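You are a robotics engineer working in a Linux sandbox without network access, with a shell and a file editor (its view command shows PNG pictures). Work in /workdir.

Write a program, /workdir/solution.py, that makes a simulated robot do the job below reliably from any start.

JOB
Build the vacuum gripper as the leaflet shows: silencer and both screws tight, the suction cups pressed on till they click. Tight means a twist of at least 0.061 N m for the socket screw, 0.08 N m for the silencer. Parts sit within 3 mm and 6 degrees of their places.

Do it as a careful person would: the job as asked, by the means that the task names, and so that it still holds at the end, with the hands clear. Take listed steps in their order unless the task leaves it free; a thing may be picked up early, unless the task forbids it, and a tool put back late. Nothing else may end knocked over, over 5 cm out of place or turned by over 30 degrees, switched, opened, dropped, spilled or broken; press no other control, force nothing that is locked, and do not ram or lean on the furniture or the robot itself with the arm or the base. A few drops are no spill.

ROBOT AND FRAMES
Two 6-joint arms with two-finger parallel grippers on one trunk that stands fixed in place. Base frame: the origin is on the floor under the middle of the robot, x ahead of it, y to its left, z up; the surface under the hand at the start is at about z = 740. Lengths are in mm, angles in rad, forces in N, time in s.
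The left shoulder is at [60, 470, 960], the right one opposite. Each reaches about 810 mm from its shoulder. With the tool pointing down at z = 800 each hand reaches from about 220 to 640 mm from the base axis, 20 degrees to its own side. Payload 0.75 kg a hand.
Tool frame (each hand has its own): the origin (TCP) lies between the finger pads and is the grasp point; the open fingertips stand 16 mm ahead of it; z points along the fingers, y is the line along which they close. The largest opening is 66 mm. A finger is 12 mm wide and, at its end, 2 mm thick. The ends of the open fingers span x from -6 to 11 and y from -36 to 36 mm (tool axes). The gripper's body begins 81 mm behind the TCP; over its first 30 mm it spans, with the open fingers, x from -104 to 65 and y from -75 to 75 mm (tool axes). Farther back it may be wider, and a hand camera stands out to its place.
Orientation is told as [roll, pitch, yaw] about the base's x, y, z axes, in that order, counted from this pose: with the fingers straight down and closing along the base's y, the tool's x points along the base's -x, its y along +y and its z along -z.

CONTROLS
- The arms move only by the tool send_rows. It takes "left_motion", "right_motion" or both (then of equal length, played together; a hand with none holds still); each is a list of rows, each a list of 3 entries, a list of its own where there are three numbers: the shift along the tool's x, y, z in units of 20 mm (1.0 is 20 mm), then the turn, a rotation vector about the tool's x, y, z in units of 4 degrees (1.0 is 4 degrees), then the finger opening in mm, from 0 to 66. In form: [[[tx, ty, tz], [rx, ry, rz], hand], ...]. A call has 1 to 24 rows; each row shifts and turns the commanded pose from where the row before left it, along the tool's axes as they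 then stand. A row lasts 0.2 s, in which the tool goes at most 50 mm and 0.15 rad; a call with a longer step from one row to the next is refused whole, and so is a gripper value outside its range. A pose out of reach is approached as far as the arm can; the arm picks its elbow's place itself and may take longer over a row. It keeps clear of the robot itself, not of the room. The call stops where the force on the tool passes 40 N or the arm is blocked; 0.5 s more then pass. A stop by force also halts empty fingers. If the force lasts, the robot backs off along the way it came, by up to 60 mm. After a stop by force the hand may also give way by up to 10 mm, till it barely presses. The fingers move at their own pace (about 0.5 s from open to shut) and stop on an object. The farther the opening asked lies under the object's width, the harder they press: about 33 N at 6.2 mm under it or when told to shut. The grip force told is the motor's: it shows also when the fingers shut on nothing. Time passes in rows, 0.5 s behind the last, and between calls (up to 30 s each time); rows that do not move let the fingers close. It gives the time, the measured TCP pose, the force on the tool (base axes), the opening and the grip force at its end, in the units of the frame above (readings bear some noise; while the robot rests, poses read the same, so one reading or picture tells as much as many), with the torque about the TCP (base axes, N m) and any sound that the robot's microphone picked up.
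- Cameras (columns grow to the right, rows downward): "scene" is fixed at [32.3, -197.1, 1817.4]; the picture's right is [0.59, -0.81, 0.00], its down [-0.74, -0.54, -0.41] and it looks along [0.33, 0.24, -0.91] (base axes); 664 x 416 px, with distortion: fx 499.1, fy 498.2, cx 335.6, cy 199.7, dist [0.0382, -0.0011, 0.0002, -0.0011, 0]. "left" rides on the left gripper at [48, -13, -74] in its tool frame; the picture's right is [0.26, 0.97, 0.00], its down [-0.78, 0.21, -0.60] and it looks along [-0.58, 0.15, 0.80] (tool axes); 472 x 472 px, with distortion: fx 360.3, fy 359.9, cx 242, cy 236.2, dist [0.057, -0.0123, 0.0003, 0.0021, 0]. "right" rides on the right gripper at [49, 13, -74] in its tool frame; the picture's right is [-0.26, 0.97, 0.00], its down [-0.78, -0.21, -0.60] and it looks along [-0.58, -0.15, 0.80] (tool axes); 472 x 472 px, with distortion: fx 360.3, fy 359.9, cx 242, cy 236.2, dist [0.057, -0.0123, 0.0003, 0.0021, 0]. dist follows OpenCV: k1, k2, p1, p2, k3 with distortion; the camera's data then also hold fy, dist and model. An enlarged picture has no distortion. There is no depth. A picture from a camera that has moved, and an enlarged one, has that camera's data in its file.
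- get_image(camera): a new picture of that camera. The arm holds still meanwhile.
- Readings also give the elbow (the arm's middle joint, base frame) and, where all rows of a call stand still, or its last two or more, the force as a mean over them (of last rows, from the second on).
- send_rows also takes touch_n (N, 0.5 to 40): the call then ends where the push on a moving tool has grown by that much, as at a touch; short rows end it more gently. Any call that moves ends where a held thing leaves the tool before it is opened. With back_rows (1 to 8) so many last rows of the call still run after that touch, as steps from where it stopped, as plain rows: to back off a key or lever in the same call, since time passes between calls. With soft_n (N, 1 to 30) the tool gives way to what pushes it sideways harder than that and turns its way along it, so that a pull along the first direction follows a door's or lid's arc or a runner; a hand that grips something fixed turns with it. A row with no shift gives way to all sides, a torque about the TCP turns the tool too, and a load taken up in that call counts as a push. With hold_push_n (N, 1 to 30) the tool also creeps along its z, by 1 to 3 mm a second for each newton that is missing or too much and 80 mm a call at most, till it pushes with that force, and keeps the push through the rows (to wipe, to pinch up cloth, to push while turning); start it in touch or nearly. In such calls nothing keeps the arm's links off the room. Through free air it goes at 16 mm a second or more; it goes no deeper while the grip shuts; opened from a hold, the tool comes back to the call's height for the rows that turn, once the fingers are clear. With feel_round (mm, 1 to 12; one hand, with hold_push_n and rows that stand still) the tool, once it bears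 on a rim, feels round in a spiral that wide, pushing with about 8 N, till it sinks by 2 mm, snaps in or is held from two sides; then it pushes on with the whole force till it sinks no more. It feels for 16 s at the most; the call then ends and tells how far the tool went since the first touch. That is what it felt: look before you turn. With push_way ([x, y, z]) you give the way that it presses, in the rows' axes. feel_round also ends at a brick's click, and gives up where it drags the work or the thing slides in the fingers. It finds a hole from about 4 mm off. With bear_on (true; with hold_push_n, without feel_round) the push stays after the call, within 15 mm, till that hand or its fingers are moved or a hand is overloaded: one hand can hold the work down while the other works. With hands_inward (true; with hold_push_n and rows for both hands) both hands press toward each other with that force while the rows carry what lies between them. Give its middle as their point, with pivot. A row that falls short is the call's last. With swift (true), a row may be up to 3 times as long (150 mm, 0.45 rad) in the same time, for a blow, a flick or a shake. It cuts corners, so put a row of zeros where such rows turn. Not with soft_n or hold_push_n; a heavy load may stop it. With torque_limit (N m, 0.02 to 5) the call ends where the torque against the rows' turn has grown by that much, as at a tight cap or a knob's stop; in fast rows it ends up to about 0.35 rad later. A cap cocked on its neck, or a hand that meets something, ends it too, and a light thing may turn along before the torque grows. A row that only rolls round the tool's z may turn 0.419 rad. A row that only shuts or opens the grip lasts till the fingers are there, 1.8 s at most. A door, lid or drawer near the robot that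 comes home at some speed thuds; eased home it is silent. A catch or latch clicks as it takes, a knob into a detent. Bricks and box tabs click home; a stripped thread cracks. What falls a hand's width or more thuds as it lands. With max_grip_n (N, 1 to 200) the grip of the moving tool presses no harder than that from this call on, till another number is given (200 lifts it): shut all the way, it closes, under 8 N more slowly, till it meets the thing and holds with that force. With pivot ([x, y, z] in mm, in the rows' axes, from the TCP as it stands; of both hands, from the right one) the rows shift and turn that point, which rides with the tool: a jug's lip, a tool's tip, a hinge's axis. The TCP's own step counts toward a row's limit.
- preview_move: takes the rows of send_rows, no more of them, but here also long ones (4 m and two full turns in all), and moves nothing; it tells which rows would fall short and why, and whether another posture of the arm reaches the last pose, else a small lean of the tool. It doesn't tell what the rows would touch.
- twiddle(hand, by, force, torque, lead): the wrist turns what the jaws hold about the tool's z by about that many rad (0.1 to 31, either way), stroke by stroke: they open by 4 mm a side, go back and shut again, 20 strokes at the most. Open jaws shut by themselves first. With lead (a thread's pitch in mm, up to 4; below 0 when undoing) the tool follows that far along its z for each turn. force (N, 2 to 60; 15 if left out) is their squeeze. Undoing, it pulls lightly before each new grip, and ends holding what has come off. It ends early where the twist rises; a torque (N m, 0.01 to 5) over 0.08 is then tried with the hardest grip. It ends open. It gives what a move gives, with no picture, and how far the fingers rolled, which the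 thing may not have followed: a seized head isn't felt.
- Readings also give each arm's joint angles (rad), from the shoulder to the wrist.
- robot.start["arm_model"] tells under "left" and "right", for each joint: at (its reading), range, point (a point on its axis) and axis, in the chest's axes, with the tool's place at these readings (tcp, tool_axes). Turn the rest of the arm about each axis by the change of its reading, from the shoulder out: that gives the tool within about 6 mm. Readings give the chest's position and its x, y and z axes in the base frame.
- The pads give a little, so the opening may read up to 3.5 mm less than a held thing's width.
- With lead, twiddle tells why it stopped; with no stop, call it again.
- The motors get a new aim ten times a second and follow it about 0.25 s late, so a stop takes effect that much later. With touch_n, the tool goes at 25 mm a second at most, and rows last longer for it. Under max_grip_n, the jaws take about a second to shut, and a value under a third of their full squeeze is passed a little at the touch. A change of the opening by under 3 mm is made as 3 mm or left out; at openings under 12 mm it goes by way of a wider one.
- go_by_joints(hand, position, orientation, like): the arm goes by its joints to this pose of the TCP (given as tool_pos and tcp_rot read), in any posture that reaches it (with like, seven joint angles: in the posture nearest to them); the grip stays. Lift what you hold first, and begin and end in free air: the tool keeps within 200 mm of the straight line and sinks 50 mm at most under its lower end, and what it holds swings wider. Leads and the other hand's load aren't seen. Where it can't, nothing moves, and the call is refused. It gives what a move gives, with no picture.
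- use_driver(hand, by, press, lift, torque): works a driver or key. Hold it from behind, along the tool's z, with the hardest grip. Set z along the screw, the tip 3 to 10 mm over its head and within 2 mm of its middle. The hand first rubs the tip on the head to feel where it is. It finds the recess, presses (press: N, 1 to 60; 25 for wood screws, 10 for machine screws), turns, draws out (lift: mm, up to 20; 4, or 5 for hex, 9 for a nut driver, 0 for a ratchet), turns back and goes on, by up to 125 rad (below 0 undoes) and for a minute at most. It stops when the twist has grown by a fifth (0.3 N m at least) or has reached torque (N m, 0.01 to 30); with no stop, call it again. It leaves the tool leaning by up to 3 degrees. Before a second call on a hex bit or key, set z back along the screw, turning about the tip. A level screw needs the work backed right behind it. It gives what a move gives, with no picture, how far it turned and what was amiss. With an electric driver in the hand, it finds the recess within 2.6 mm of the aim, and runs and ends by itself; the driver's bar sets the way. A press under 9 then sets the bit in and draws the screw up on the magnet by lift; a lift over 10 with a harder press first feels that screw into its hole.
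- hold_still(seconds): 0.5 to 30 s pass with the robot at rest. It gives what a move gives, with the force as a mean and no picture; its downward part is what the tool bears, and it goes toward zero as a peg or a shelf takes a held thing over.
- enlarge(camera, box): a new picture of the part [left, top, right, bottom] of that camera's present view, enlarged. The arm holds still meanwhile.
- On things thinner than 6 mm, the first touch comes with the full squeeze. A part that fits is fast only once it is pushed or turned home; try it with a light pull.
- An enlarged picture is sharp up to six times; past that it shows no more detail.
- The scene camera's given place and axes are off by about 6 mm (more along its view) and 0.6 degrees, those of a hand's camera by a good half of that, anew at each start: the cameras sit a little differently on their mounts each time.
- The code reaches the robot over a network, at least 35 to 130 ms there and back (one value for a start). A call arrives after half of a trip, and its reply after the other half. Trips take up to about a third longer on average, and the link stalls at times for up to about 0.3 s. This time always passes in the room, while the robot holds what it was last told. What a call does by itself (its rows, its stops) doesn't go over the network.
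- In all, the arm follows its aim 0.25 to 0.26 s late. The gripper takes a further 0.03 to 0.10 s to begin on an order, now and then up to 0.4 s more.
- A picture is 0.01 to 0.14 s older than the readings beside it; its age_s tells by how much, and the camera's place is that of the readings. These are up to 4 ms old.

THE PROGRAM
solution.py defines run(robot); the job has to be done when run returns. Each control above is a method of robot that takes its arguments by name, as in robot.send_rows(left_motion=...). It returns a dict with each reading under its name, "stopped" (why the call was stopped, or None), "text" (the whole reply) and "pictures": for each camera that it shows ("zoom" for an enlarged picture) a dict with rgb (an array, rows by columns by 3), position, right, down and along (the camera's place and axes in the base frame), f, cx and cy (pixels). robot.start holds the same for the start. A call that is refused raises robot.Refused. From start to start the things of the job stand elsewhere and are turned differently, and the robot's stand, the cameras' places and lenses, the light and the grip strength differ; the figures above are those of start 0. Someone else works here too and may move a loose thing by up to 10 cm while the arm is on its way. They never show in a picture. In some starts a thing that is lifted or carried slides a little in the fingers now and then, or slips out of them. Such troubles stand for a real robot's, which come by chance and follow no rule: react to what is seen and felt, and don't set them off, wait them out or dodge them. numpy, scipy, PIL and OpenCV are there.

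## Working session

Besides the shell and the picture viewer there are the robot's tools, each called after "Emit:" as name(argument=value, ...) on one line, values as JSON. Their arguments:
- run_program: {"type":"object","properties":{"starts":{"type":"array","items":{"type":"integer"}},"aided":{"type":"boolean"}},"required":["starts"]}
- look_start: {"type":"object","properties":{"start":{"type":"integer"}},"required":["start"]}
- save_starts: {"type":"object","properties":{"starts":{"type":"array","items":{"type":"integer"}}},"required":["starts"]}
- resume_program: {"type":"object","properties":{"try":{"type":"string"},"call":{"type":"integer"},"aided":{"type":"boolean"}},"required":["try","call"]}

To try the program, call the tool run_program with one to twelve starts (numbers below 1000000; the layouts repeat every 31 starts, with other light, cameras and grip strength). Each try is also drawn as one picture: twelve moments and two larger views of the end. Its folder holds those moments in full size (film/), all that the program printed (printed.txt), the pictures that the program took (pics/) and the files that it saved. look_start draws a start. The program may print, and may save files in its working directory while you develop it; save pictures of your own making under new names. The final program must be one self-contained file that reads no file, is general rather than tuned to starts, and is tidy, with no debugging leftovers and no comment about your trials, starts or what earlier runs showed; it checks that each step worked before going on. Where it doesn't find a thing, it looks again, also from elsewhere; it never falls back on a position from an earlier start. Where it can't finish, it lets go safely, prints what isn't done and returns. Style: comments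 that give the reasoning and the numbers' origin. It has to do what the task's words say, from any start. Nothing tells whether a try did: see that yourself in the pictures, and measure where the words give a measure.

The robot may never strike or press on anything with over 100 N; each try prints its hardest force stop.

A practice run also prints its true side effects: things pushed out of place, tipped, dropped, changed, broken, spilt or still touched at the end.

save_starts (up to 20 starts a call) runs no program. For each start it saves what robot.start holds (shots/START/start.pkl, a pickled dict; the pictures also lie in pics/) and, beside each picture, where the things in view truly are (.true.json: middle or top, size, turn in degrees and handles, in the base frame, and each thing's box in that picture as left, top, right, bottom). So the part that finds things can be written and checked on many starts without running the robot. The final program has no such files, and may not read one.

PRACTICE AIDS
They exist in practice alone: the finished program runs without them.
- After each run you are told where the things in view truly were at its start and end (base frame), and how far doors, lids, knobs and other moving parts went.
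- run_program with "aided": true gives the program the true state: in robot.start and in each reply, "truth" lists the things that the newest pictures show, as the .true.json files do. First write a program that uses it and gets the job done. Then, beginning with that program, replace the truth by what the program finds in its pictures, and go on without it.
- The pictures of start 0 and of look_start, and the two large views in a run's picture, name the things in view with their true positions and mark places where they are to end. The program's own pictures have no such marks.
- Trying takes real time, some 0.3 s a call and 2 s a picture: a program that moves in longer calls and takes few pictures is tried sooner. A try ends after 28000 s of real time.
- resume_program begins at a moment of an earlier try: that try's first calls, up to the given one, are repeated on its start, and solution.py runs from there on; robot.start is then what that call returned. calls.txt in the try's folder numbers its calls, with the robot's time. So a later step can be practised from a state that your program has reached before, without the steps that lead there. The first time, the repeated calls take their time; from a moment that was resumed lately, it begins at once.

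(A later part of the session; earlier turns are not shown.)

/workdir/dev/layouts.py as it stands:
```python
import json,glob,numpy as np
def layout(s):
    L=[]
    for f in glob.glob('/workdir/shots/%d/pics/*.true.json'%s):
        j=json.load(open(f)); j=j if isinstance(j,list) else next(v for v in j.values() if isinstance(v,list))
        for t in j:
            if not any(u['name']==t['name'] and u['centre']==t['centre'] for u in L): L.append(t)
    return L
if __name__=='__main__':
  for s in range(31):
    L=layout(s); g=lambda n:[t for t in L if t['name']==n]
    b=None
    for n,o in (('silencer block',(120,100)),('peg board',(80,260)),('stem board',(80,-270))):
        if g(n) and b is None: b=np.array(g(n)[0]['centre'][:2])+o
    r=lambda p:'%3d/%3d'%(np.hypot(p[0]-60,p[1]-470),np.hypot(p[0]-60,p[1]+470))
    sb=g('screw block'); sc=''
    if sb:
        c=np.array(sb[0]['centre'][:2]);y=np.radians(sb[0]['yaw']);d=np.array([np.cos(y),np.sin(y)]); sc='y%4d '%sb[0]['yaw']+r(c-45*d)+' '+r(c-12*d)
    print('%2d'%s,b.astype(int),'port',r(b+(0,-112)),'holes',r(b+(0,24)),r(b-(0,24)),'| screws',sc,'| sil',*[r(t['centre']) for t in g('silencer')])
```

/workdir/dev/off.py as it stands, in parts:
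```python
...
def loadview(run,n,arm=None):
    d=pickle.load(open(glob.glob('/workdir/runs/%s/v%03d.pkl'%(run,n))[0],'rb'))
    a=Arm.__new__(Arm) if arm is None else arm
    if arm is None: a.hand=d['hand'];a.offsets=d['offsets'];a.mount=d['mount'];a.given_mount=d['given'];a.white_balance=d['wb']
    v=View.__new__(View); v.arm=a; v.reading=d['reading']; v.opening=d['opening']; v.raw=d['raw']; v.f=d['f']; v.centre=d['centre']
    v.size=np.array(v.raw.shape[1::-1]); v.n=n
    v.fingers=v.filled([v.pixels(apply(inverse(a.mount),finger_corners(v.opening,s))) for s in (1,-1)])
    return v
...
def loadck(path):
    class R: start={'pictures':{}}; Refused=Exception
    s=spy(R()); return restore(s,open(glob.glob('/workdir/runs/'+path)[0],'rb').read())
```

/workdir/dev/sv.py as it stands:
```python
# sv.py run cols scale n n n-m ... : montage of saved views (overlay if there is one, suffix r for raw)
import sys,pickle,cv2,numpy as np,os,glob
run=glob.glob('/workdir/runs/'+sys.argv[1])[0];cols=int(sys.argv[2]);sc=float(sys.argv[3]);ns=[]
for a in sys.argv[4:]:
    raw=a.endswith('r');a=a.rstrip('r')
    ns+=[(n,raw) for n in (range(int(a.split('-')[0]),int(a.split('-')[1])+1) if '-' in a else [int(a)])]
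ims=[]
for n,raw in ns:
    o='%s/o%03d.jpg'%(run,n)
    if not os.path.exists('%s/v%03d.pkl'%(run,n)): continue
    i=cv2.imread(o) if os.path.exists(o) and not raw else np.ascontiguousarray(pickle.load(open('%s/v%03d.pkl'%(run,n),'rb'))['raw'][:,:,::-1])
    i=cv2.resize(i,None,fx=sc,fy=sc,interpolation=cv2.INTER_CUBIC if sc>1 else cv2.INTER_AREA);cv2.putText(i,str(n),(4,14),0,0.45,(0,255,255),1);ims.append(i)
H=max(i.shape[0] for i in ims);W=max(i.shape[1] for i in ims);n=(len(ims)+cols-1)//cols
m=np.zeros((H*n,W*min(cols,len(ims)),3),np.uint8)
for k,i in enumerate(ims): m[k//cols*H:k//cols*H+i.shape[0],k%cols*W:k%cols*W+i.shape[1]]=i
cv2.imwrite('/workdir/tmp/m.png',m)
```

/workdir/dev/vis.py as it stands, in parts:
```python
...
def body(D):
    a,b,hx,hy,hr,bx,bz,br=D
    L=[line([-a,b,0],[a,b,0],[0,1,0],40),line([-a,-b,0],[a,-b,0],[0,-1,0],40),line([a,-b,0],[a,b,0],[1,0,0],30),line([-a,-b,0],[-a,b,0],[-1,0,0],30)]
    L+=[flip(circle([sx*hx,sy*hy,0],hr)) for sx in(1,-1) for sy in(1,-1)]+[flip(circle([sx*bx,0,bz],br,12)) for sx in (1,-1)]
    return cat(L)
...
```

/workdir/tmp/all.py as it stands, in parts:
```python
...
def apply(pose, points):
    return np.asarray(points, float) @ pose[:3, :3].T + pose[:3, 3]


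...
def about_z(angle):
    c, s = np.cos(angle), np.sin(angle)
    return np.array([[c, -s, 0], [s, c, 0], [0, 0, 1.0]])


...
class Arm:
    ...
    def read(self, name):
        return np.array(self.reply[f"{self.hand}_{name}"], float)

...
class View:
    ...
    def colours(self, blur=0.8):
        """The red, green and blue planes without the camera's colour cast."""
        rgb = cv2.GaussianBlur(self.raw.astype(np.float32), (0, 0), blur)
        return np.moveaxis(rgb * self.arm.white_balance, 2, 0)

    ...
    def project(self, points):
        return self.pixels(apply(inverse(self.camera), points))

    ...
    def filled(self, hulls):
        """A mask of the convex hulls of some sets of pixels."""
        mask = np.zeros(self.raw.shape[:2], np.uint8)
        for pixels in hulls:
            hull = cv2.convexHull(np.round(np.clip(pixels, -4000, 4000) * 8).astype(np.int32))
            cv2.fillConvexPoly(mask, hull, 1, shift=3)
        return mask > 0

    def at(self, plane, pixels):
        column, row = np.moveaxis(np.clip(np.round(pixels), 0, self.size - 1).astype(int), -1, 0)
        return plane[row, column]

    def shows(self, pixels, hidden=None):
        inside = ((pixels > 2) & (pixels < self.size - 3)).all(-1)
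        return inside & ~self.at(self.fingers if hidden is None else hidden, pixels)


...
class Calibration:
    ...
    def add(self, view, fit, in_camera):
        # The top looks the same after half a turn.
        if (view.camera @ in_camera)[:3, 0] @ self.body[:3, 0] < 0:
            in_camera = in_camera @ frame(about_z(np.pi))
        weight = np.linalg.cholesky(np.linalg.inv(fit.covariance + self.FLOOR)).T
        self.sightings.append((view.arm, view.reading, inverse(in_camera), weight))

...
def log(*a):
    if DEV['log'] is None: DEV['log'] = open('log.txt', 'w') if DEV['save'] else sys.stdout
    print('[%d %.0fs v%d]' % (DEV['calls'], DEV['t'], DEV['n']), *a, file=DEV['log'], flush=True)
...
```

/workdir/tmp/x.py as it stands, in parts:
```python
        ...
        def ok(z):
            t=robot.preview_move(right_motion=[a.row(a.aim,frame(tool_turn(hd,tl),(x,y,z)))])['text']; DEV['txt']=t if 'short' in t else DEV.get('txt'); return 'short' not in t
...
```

```bash
cd /workdir
python3 dev/sv.py '023_start5' 4 0.8 1-16; grep -v "cal view\|calib" runs/023_start5/log.txt | head -20
```

```text
[4 7s v2] brass stem [331. 163. 766.] 0
[5 7s v3] suction cup [325. -14. 754.] 0
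[6 7s v4] suction cup [377. 223. 754.] 0
[7 7s v5] silencer [550. -87. 761.] 0
[10 10s v7] suction cup [493. 247. 754.] 0
[11 10s v8] suction cup [532.  21. 754.] 0
[14 12s v10] silencer [550. -87. 761.] 0
[17 14s v12] brass stem [636. 436. 766.] 0
[24 21s v16] brass stem [277. 254. 766.] 0
[25 21s v17] brass stem [325. 253. 748.] 98
[28 23s v19] brass stem [325. 253. 748.] 98
[28 23s v19] [0.92 1.   1.05]
[45 45s v27] [0.92 1.   1.05]
[46 48s v27]     left [-0.3   0.37 -0.19  1.32  1.1  -1.08] [ 3.35  2.01 -0.46]
[46 48s v27]     right [-0.86  0.03  0.51 -0.31  0.99 -3.46] [-0.89  1.01 -5.25]
[68 82s v37]     left [-0.34  0.09 -0.23  1.62  1.31 -0.88] [ 2.87  1.69 -0.4 ]
[68 82s v37]     right [-0.09 -0.32  0.46 -0.51  1.53 -2.6 ] [-1.75  0.63 -5.36]
[68 82s v37] checkpoint cal
```

View /workdir/tmp/m.png

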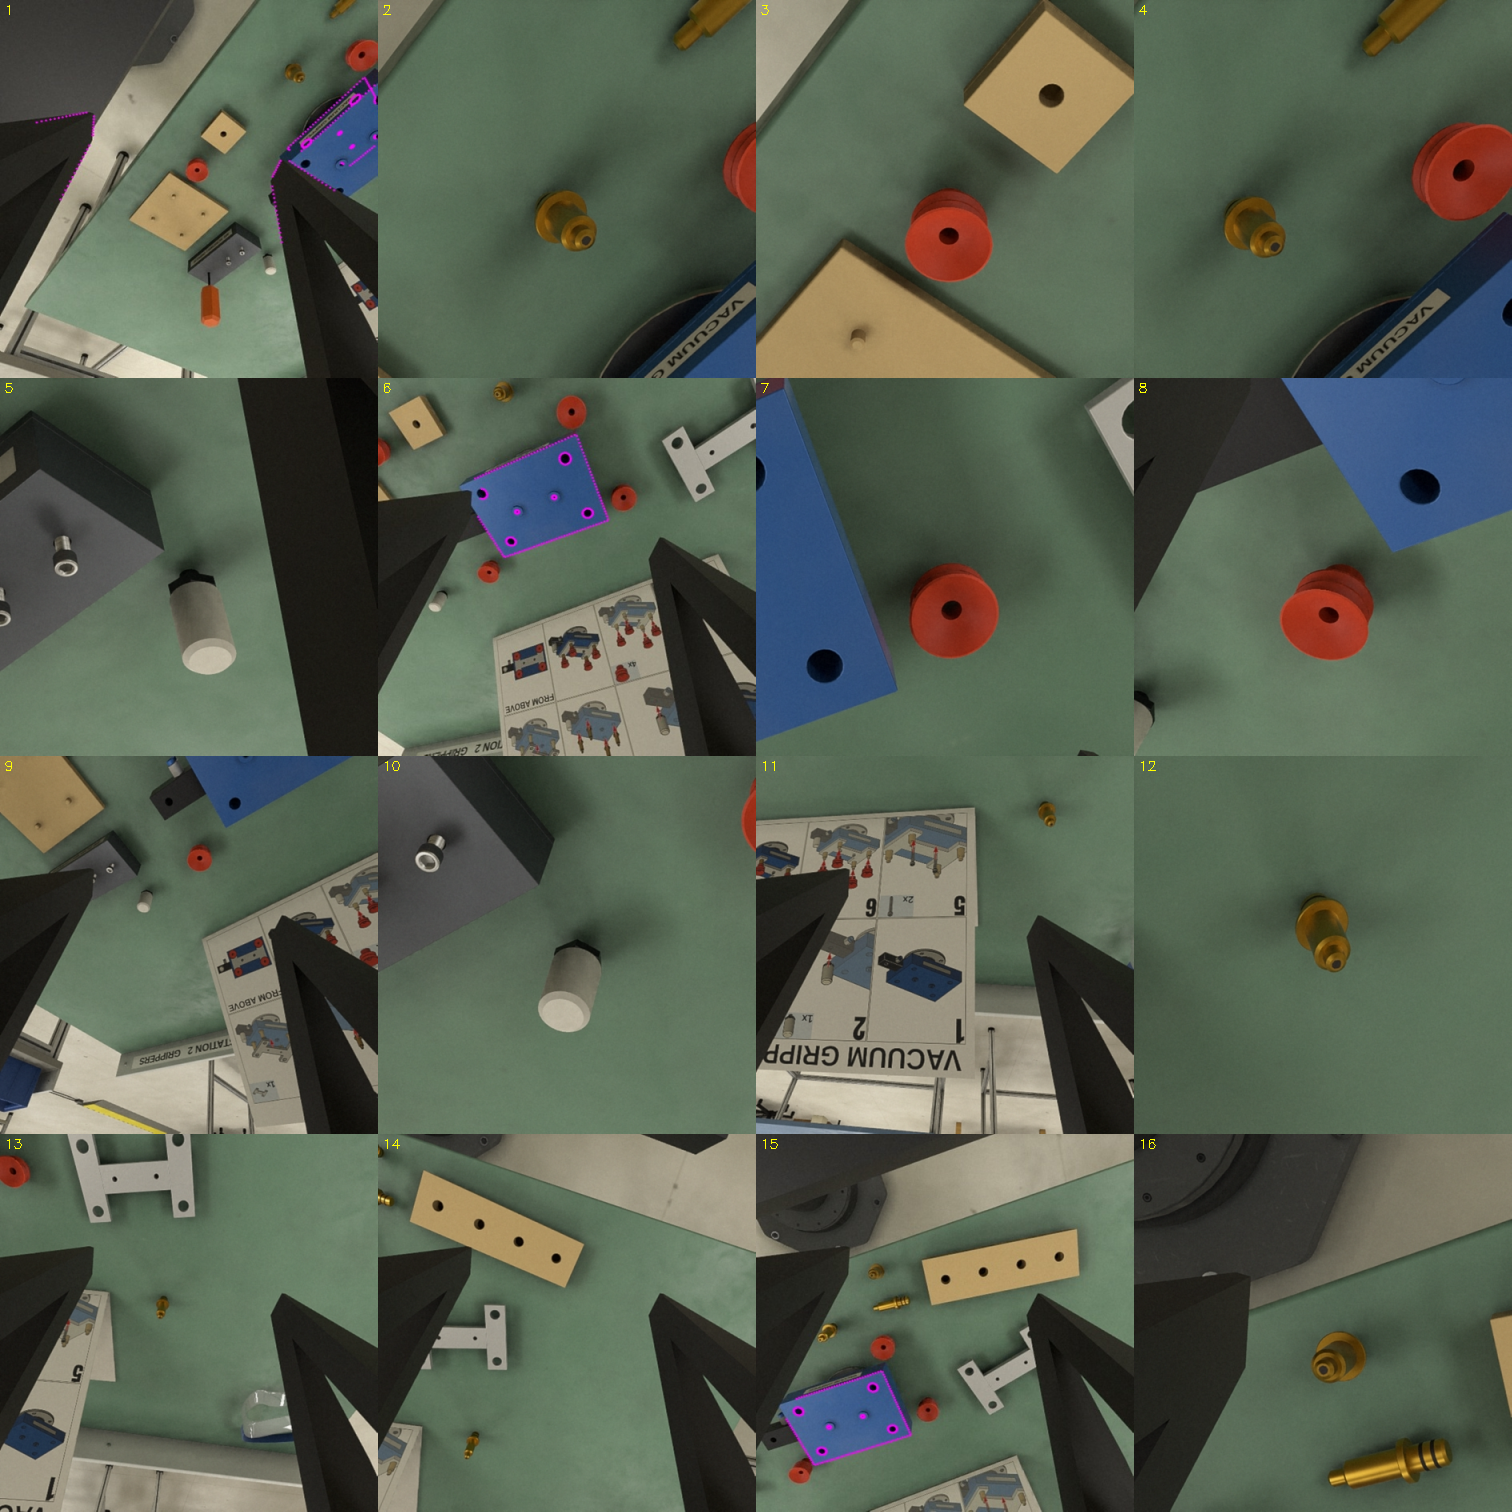

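```bash
cd /workdir; ls shots | tr '\n' ' '; cat > tmp/a.py <<'E'
import sys; sys.path.insert(0,'/workdir/dev')
from layouts import layout
import numpy as np, cv2
W=np.zeros((4*300,8*0+6*0+1,3))
tiles=[]
col={'brass stem':(0,180,255),'suction cup':(0,0,255),'silencer':(255,255,255),'keeper':(200,200,200),'leaflet':(150,255,255),'screw block':(120,120,120),'hex driver':(0,100,255)}
names=set()
for s in range(31):
    L=layout(s); im=np.full((175,330,3),40,np.uint8); k=.25
    P=lambda p:(int(165-p[1]*k),int(175-(p[0]-150)*k))
    b=None
    for n,o in (('silencer block',(120,100)),('peg board',(80,260)),('stem board',(80,-270))):
        g=[t for t in L if t['name']==n]
        if g and b is None: b=np.array(g[0]['centre'][:2])+o
    L=L+[dict(name='body',centre=[*b,0],size=[104,144,0],yaw=0,tilt=0),dict(name='body',centre=[b[0],b[1]-100,0],size=[28,56,0],yaw=0,tilt=0)]
    for t in L:
        names.add(t['name'])
        y=np.radians(t['yaw']);R=np.array([[np.cos(y),-np.sin(y)],[np.sin(y),np.cos(y)]]);h=np.array(t['size'][:2])/2
        c=[P(np.array(t['centre'][:2])+R@(h*q)) for q in((1,1),(1,-1),(-1,-1),(-1,1))]
        cv2.fillConvexPoly(im,np.array(c),col.get(t['name'],(255,100,0) if t['name']=='body' else (90,150,180)))
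    cv2.putText(im,str(s),(4,14),0,.5,(0,255,0)); cv2.rectangle(im,(0,0),(329,174),(0,0,0)); tiles.append(im)
tiles+=[tiles[0]*0]*4
cv2.imwrite('/workdir/tmp/m.png',np.vstack([np.hstack(tiles[i:i+5]) for i in range(0,35,5)]))
print(names)
for t in layout(5): print(t)
E
python3 tmp/a.py | cut -c1-260
```

```text
0 1 10 11 12 13 14 15 16 17 18 19 2 20 21 22 23 24 25 26 27 28 29 3 30 4 5 6 7 8 9 {'peg board', 'brass stem', 'leaflet', 'body', 'silencer', 'socket screw', 'silencer block', 'screw block', 'keeper rest', 'suction cup', 'keeper', 'hex driver', 'stem board'}
{'name': 'brass stem', 'centre': [277.0, 254.0, 766.0], 'size': [19.0, 19.0, 52.0], 'yaw': 144.0, 'tilt': 0, 'foot_top_z': [740.0, 792.0], 'box': [266, 206, 277, 226]}
{'name': 'brass stem', 'centre': [636.0, 436.0, 766.0], 'size': [19.0, 19.0, 52.0], 'yaw': -34.0, 'tilt': 0, 'foot_top_z': [740.0, 792.0], 'box': [384, 82, 392, 102]}
{'name': 'brass stem', 'centre': [331.0, 163.0, 766.0], 'size': [19.0, 19.0, 52.0], 'yaw': -125.0, 'tilt': 0, 'foot_top_z': [740.0, 792.0], 'box': [316, 230, 326, 251]}
{'name': 'brass stem', 'centre': [325.0, 253.0, 748.0], 'size': [19.0, 19.0, 52.0], 'yaw': -8.0, 'tilt': 98, 'foot_top_z': [732.0, 765.0], 'box': [288, 199, 303, 224]}
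{'name': 'keeper', 'centre': [473.0, 384.0, 756.0], 'size': [130.0, 94.0, 8.0], 'yaw': -75.0, 'tilt': 0, 'foot_top_z': [752.0, 760.0], 'box': [295, 108, 372, 167]}
{'name': 'suction cup', 'centre': [325.0, -14.0, 754.0], 'size': [31.0, 31.0, 28.0], 'yaw': -172.0, 'tilt': 0, 'foot_top_z': [740.0, 768.0], 'box': [359, 314, 380, 336]}
{'name': 'suction cup', 'centre': [493.0, 247.0, 754.0], 'size': [31.0, 31.0, 28.0], 'yaw': -30.0, 'tilt': 0, 'foot_top_z': [740.0, 768.0]}
{'name': 'suction cup', 'centre': [377.0, 223.0, 754.0], 'size': [31.0, 31.0, 28.0], 'yaw': 15.0, 'tilt': 0, 'foot_top_z': [740.0, 768.0], 'box': [319, 199, 337, 219]}
{'name': 'suction cup', 'centre': [532.0, 21.0, 754.0], 'size': [31.0, 31.0, 28.0], 'yaw': 175.0, 'tilt': 0, 'foot_top_z': [740.0, 768.0], 'box': [454, 246, 473, 267]}
{'name': 'socket screw', 'centre': [477.0, -84.0, 763.0], 'size': [8.0, 8.0, 38.0], 'yaw': -91.0, 'tilt': 0, 'foot_top_z': [744.0, 782.0], 'box': [473, 311, 480, 319]}
{'name': 'socket screw', 'centre': [476.0, -117.0, 763.0], 'size': [8.0, 8.0, 38.0], 'yaw': -91.0, 'tilt': 0, 'foot_top_z': [744.0, 782.0], 'box': [487, 329, 493, 336]}
{'name': 'silencer', 'centre': [550.0, -87.0, 761.0], 'size': [19.0, 20.0, 41.0], 'yaw': 115.0, 'tilt': 0, 'foot_top_z': [740.0, 781.0], 'box': [504, 291, 521, 311]}
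{'name': 'silencer block', 'centre': [320.0, 50.0, 747.0], 'size': [44.0, 44.0, 14.0], 'yaw': -90.0, 'tilt': 0, 'foot_top_z': [740.0, 754.0], 'box': [329, 282, 366, 318]}
{'name': 'hex driver', 'centre': [474.0, -168.0, 807.0], 'size': [28.0, 32.0, 125.0], 'yaw': -91.0, 'tilt': 1, 'foot_top_z': [744.0, 869.0], 'box': [504, 325, 536, 366]}
{'name': 'peg board', 'centre': [360.0, -110.0, 747.0], 'size': [120.0, 120.0, 15.0], 'yaw': -90.0, 'tilt': 0, 'foot_top_z': [740.0, 755.0], 'box': [367, 324, 477, 414]}
{'name': 'stem board', 'centre': [324.0, 409.0, 751.0], 'size': [200.0, 60.0, 22.0], 'yaw': -97.0, 'tilt': 0, 'foot_top_z': [740.0, 762.0], 'box': [233, 116, 291, 201]}
```

View /workdir/tmp/m.png

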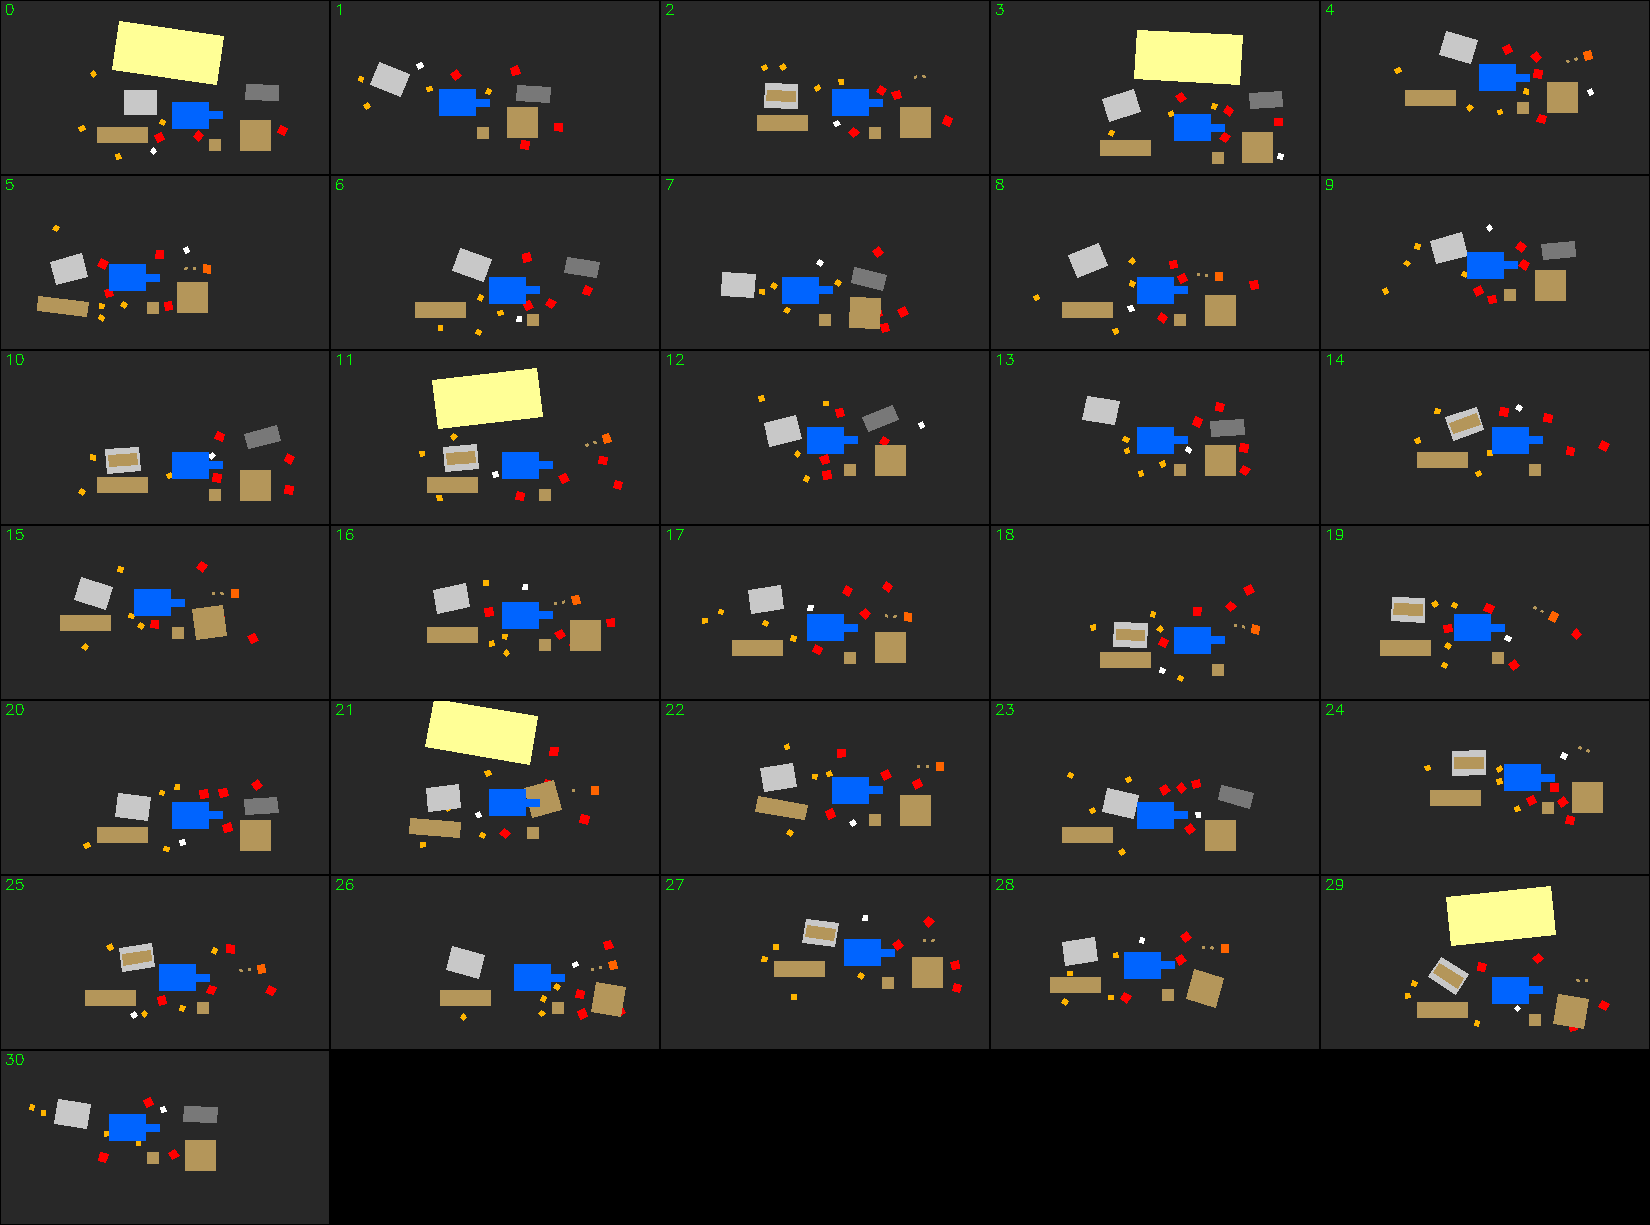

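```bash
cd /workdir; cat >> dev/off.py <<'E'
def loadrun(run):
    c=loadck(run+'/ck_cal*'); T,ns=pickle.load(open(glob.glob('/workdir/runs/%s/truth.pkl'%run)[0],'rb'))
    A={a.hand:a for a in c.arms}; V={}
    for f in sorted(glob.glob('/workdir/runs/%s/v*.pkl'%run)):
        n=int(f[-7:-4]); V[n]=loadview(run,n,A[pickle.load(open(f,'rb'))['hand']])
    return c,T,ns,V
E
cat > tmp/a.py <<'E'
exec(open('/workdir/dev/off.py').read())
S={}
for s in (0,3,5,7,11,15,21,30):
    c,T,ns,V=loadrun('023_start%d'%s)
    print(s,c.body[:2,3],[(t['centre'],t['size'],t['yaw'],t['tilt']) for t in T if t['name'] in('leaflet','keeper rest')],sorted(set(t['name'] for t in T)-{'leaflet','keeper rest','brass stem','suction cup','silencer','keeper','socket screw','hex driver','peg board','stem board','screw block','silencer block'}),len(T))
    for n in ns:
        v=V[n]; C=v.colours()+1
        r,b=np.log(C[0]/C[1]),np.log(C[2]/C[1]); mat=(abs(r+.27)<.12)&(abs(b+.17)<.12)&~v.fingers
        if mat.mean()<.05: continue
        g0=np.median(C[1][mat]); S.setdefault('g0',[]).append([[g0,0,0]])
        for t in T:
            p=np.array(t['centre']); R=about_z(np.radians(t['yaw']))
            if t['name']=='leaflet': pts=p+np.array([[(-125+d)*.454,y,(-125+d)*.891] for y in range(-180,181,20) for d in(0,20,40)])@(R@about_z(np.pi/2)).T
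            elif t['name'] in('peg board','stem board','screw block','silencer block','keeper'):
                h=np.array(t['size'])/2; h[1]=min(h[1],14 if t['name']=='keeper' else 99); pts=p+np.array([[x*h[0],y*h[1],h[2] if t['name']!='peg board' else 1] for x in(-.7,-.2,.2,.7) for y in(-.7,.7)])@R.T
            elif t['name']=='hex driver': pts=p+np.array([[0,0,z] for z in (10,20,30,40,50)])
            elif t['name']=='socket screw': pts=p+np.array([[0,0,17]])
            else: pts=p+np.array([[0,0,z*(t['tilt']<5)] for z in (0,4,8,12)])
            px=v.project(pts); ok=v.shows(px)
            hid=v.filled([v.project(apply(c.body,[(x,y,z) for x in(-72,128) for y in(-52,52) for z in(0,-60)]))]); ok&=~v.at(hid,px)
            if ok.any(): S.setdefault(t['name'],[]).append(np.c_[v.at(r,px),v.at(b,px),v.at(C[1],px)/g0][ok])
        S.setdefault('mat',[]).append(np.c_[r[mat],b[mat],C[1][mat]/g0][::500])
for k,a in S.items():
    a=np.concatenate(a); print('%-15s'%k,len(a),*[np.percentile(a[:,i],[3,15,50,85,97]) for i in range(3)])
E
python3 tmp/a.py
```

```text
0 [395.12 -98.88] [([638.0, -12.0, 873.0], [420.0, 193.0, 265.0], -98.0, 0)] ['safety goggles'] 19
3 [ 354.68 -148.81] [([428.0, 135.0, 746.0], [114.0, 44.0, 12.0], -73.0, 0), ([621.0, -134.0, 873.0], [420.0, 193.0, 265.0], -93.0, 0)] ['safety goggles'] 20
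5 [441.72 147.17] [([753.0, 153.0, 873.0], [420.0, 193.0, 265.0], -85.0, 0), ([473.0, 384.0, 746.0], [114.0, 44.0, 12.0], -75.0, 0)] [] 19
7 [394.13  97.59] [([410.0, 347.0, 746.0], [114.0, 44.0, 12.0], -93.0, 0), ([655.0, 49.0, 873.0], [420.0, 193.0, 265.0], -86.0, 0)] [] 19
11 [395.56 -99.32] [([418.0, 136.0, 746.0], [114.0, 44.0, 12.0], -85.0, 0), ([656.0, 29.0, 873.0], [420.0, 193.0, 265.0], -83.0, 0)] ['safety goggles'] 20
15 [551.26  45.45] [([577.0, 287.0, 746.0], [114.0, 44.0, 12.0], -108.0, 0)] [] 18
21 [446.68 -47.52] [([458.0, 206.0, 746.0], [114.0, 44.0, 12.0], -84.0, 0), ([724.0, 53.0, 873.0], [420.0, 193.0, 265.0], -100.0, 0)] ['safety goggles'] 20
30 [549.  149.8] [([803.0, 124.0, 873.0], [420.0, 193.0, 265.0], -93.0, 0), ([594.0, 370.0, 746.0], [114.0, 44.0, 12.0], -99.0, 0)] [] 19
g0              208 [ 89.9  101.19 121.26 137.66 156.94] [0. 0. 0. 0. 0.] [0. 0. 0. 0. 0.]
brass stem      861 [-0.23 -0.06  0.13  0.21  0.31] [-2.04 -1.64 -1.25 -0.34 -0.14] [0.43 0.49 0.62 1.01 1.28]
keeper          513 [-0.16 -0.07 -0.06 -0.05 -0.04] [-0.15 -0.05 -0.04 -0.03 -0.02] [0.62 1.33 1.51 1.66 1.82]
suction cup     845 [0.78 0.88 1.03 1.29 2.01] [-0.96 -0.62 -0.44 -0.28 -0.21] [0.06 0.19 0.39 0.53 0.62]
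socket screw    125 [-0.1  -0.08 -0.06 -0.04 -0.02] [-0.09 -0.07 -0.03 -0.01  0.01] [0.43 0.55 0.72 0.96 1.22]
silencer        210 [-0.19 -0.08 -0.06 -0.04 -0.03] [-0.15 -0.13 -0.1  -0.08 -0.07] [0.78 0.95 1.16 1.58 1.73]
hex driver      238 [0.64 0.68 0.74 0.76 0.78] [-1.29 -1.19 -1.07 -0.87 -0.74] [0.44 0.48 0.53 0.66 0.76]
stem board      327 [0.04 0.07 0.08 0.09 0.1 ] [-0.39 -0.37 -0.35 -0.31 -0.3 ] [1.21 1.27 1.37 1.44 1.55]
peg board       385 [0.04 0.08 0.09 0.1  0.11] [-0.39 -0.38 -0.35 -0.3  -0.24] [0.73 1.13 1.27 1.48 1.58]
screw block     489 [-0.14 -0.1  -0.08 -0.06  0.64] [-0.74 -0.01  0.02  0.03  0.04] [0.46 0.52 0.74 0.94 1.15]
silencer block  366 [-0.24  0.06  0.08  0.09  0.1 ] [-0.39 -0.38 -0.35 -0.31 -0.19] [0.87 1.2  1.3  1.39 1.45]
leaflet         3641 [-0.42 -0.19 -0.05  0.01  0.81] [-0.28 -0.13 -0.1   0.09  0.36] [0.34 0.47 1.   1.42 1.61]
mat             38081 [-0.31 -0.29 -0.27 -0.23 -0.19] [-0.21 -0.19 -0.17 -0.14 -0.12] [0.55 0.82 1.   1.16 1.36]
safety goggles  76 [-0.33 -0.27 -0.13 -0.05 -0.04] [-0.18 -0.16 -0.07 -0.01  0.26] [0.47 0.85 1.1  1.49 1.68]
keeper rest     225 [-0.15 -0.07 -0.06 -0.05 -0.05] [-0.14 -0.05 -0.03 -0.03 -0.02] [0.65 1.3  1.51 1.66 1.75]
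```

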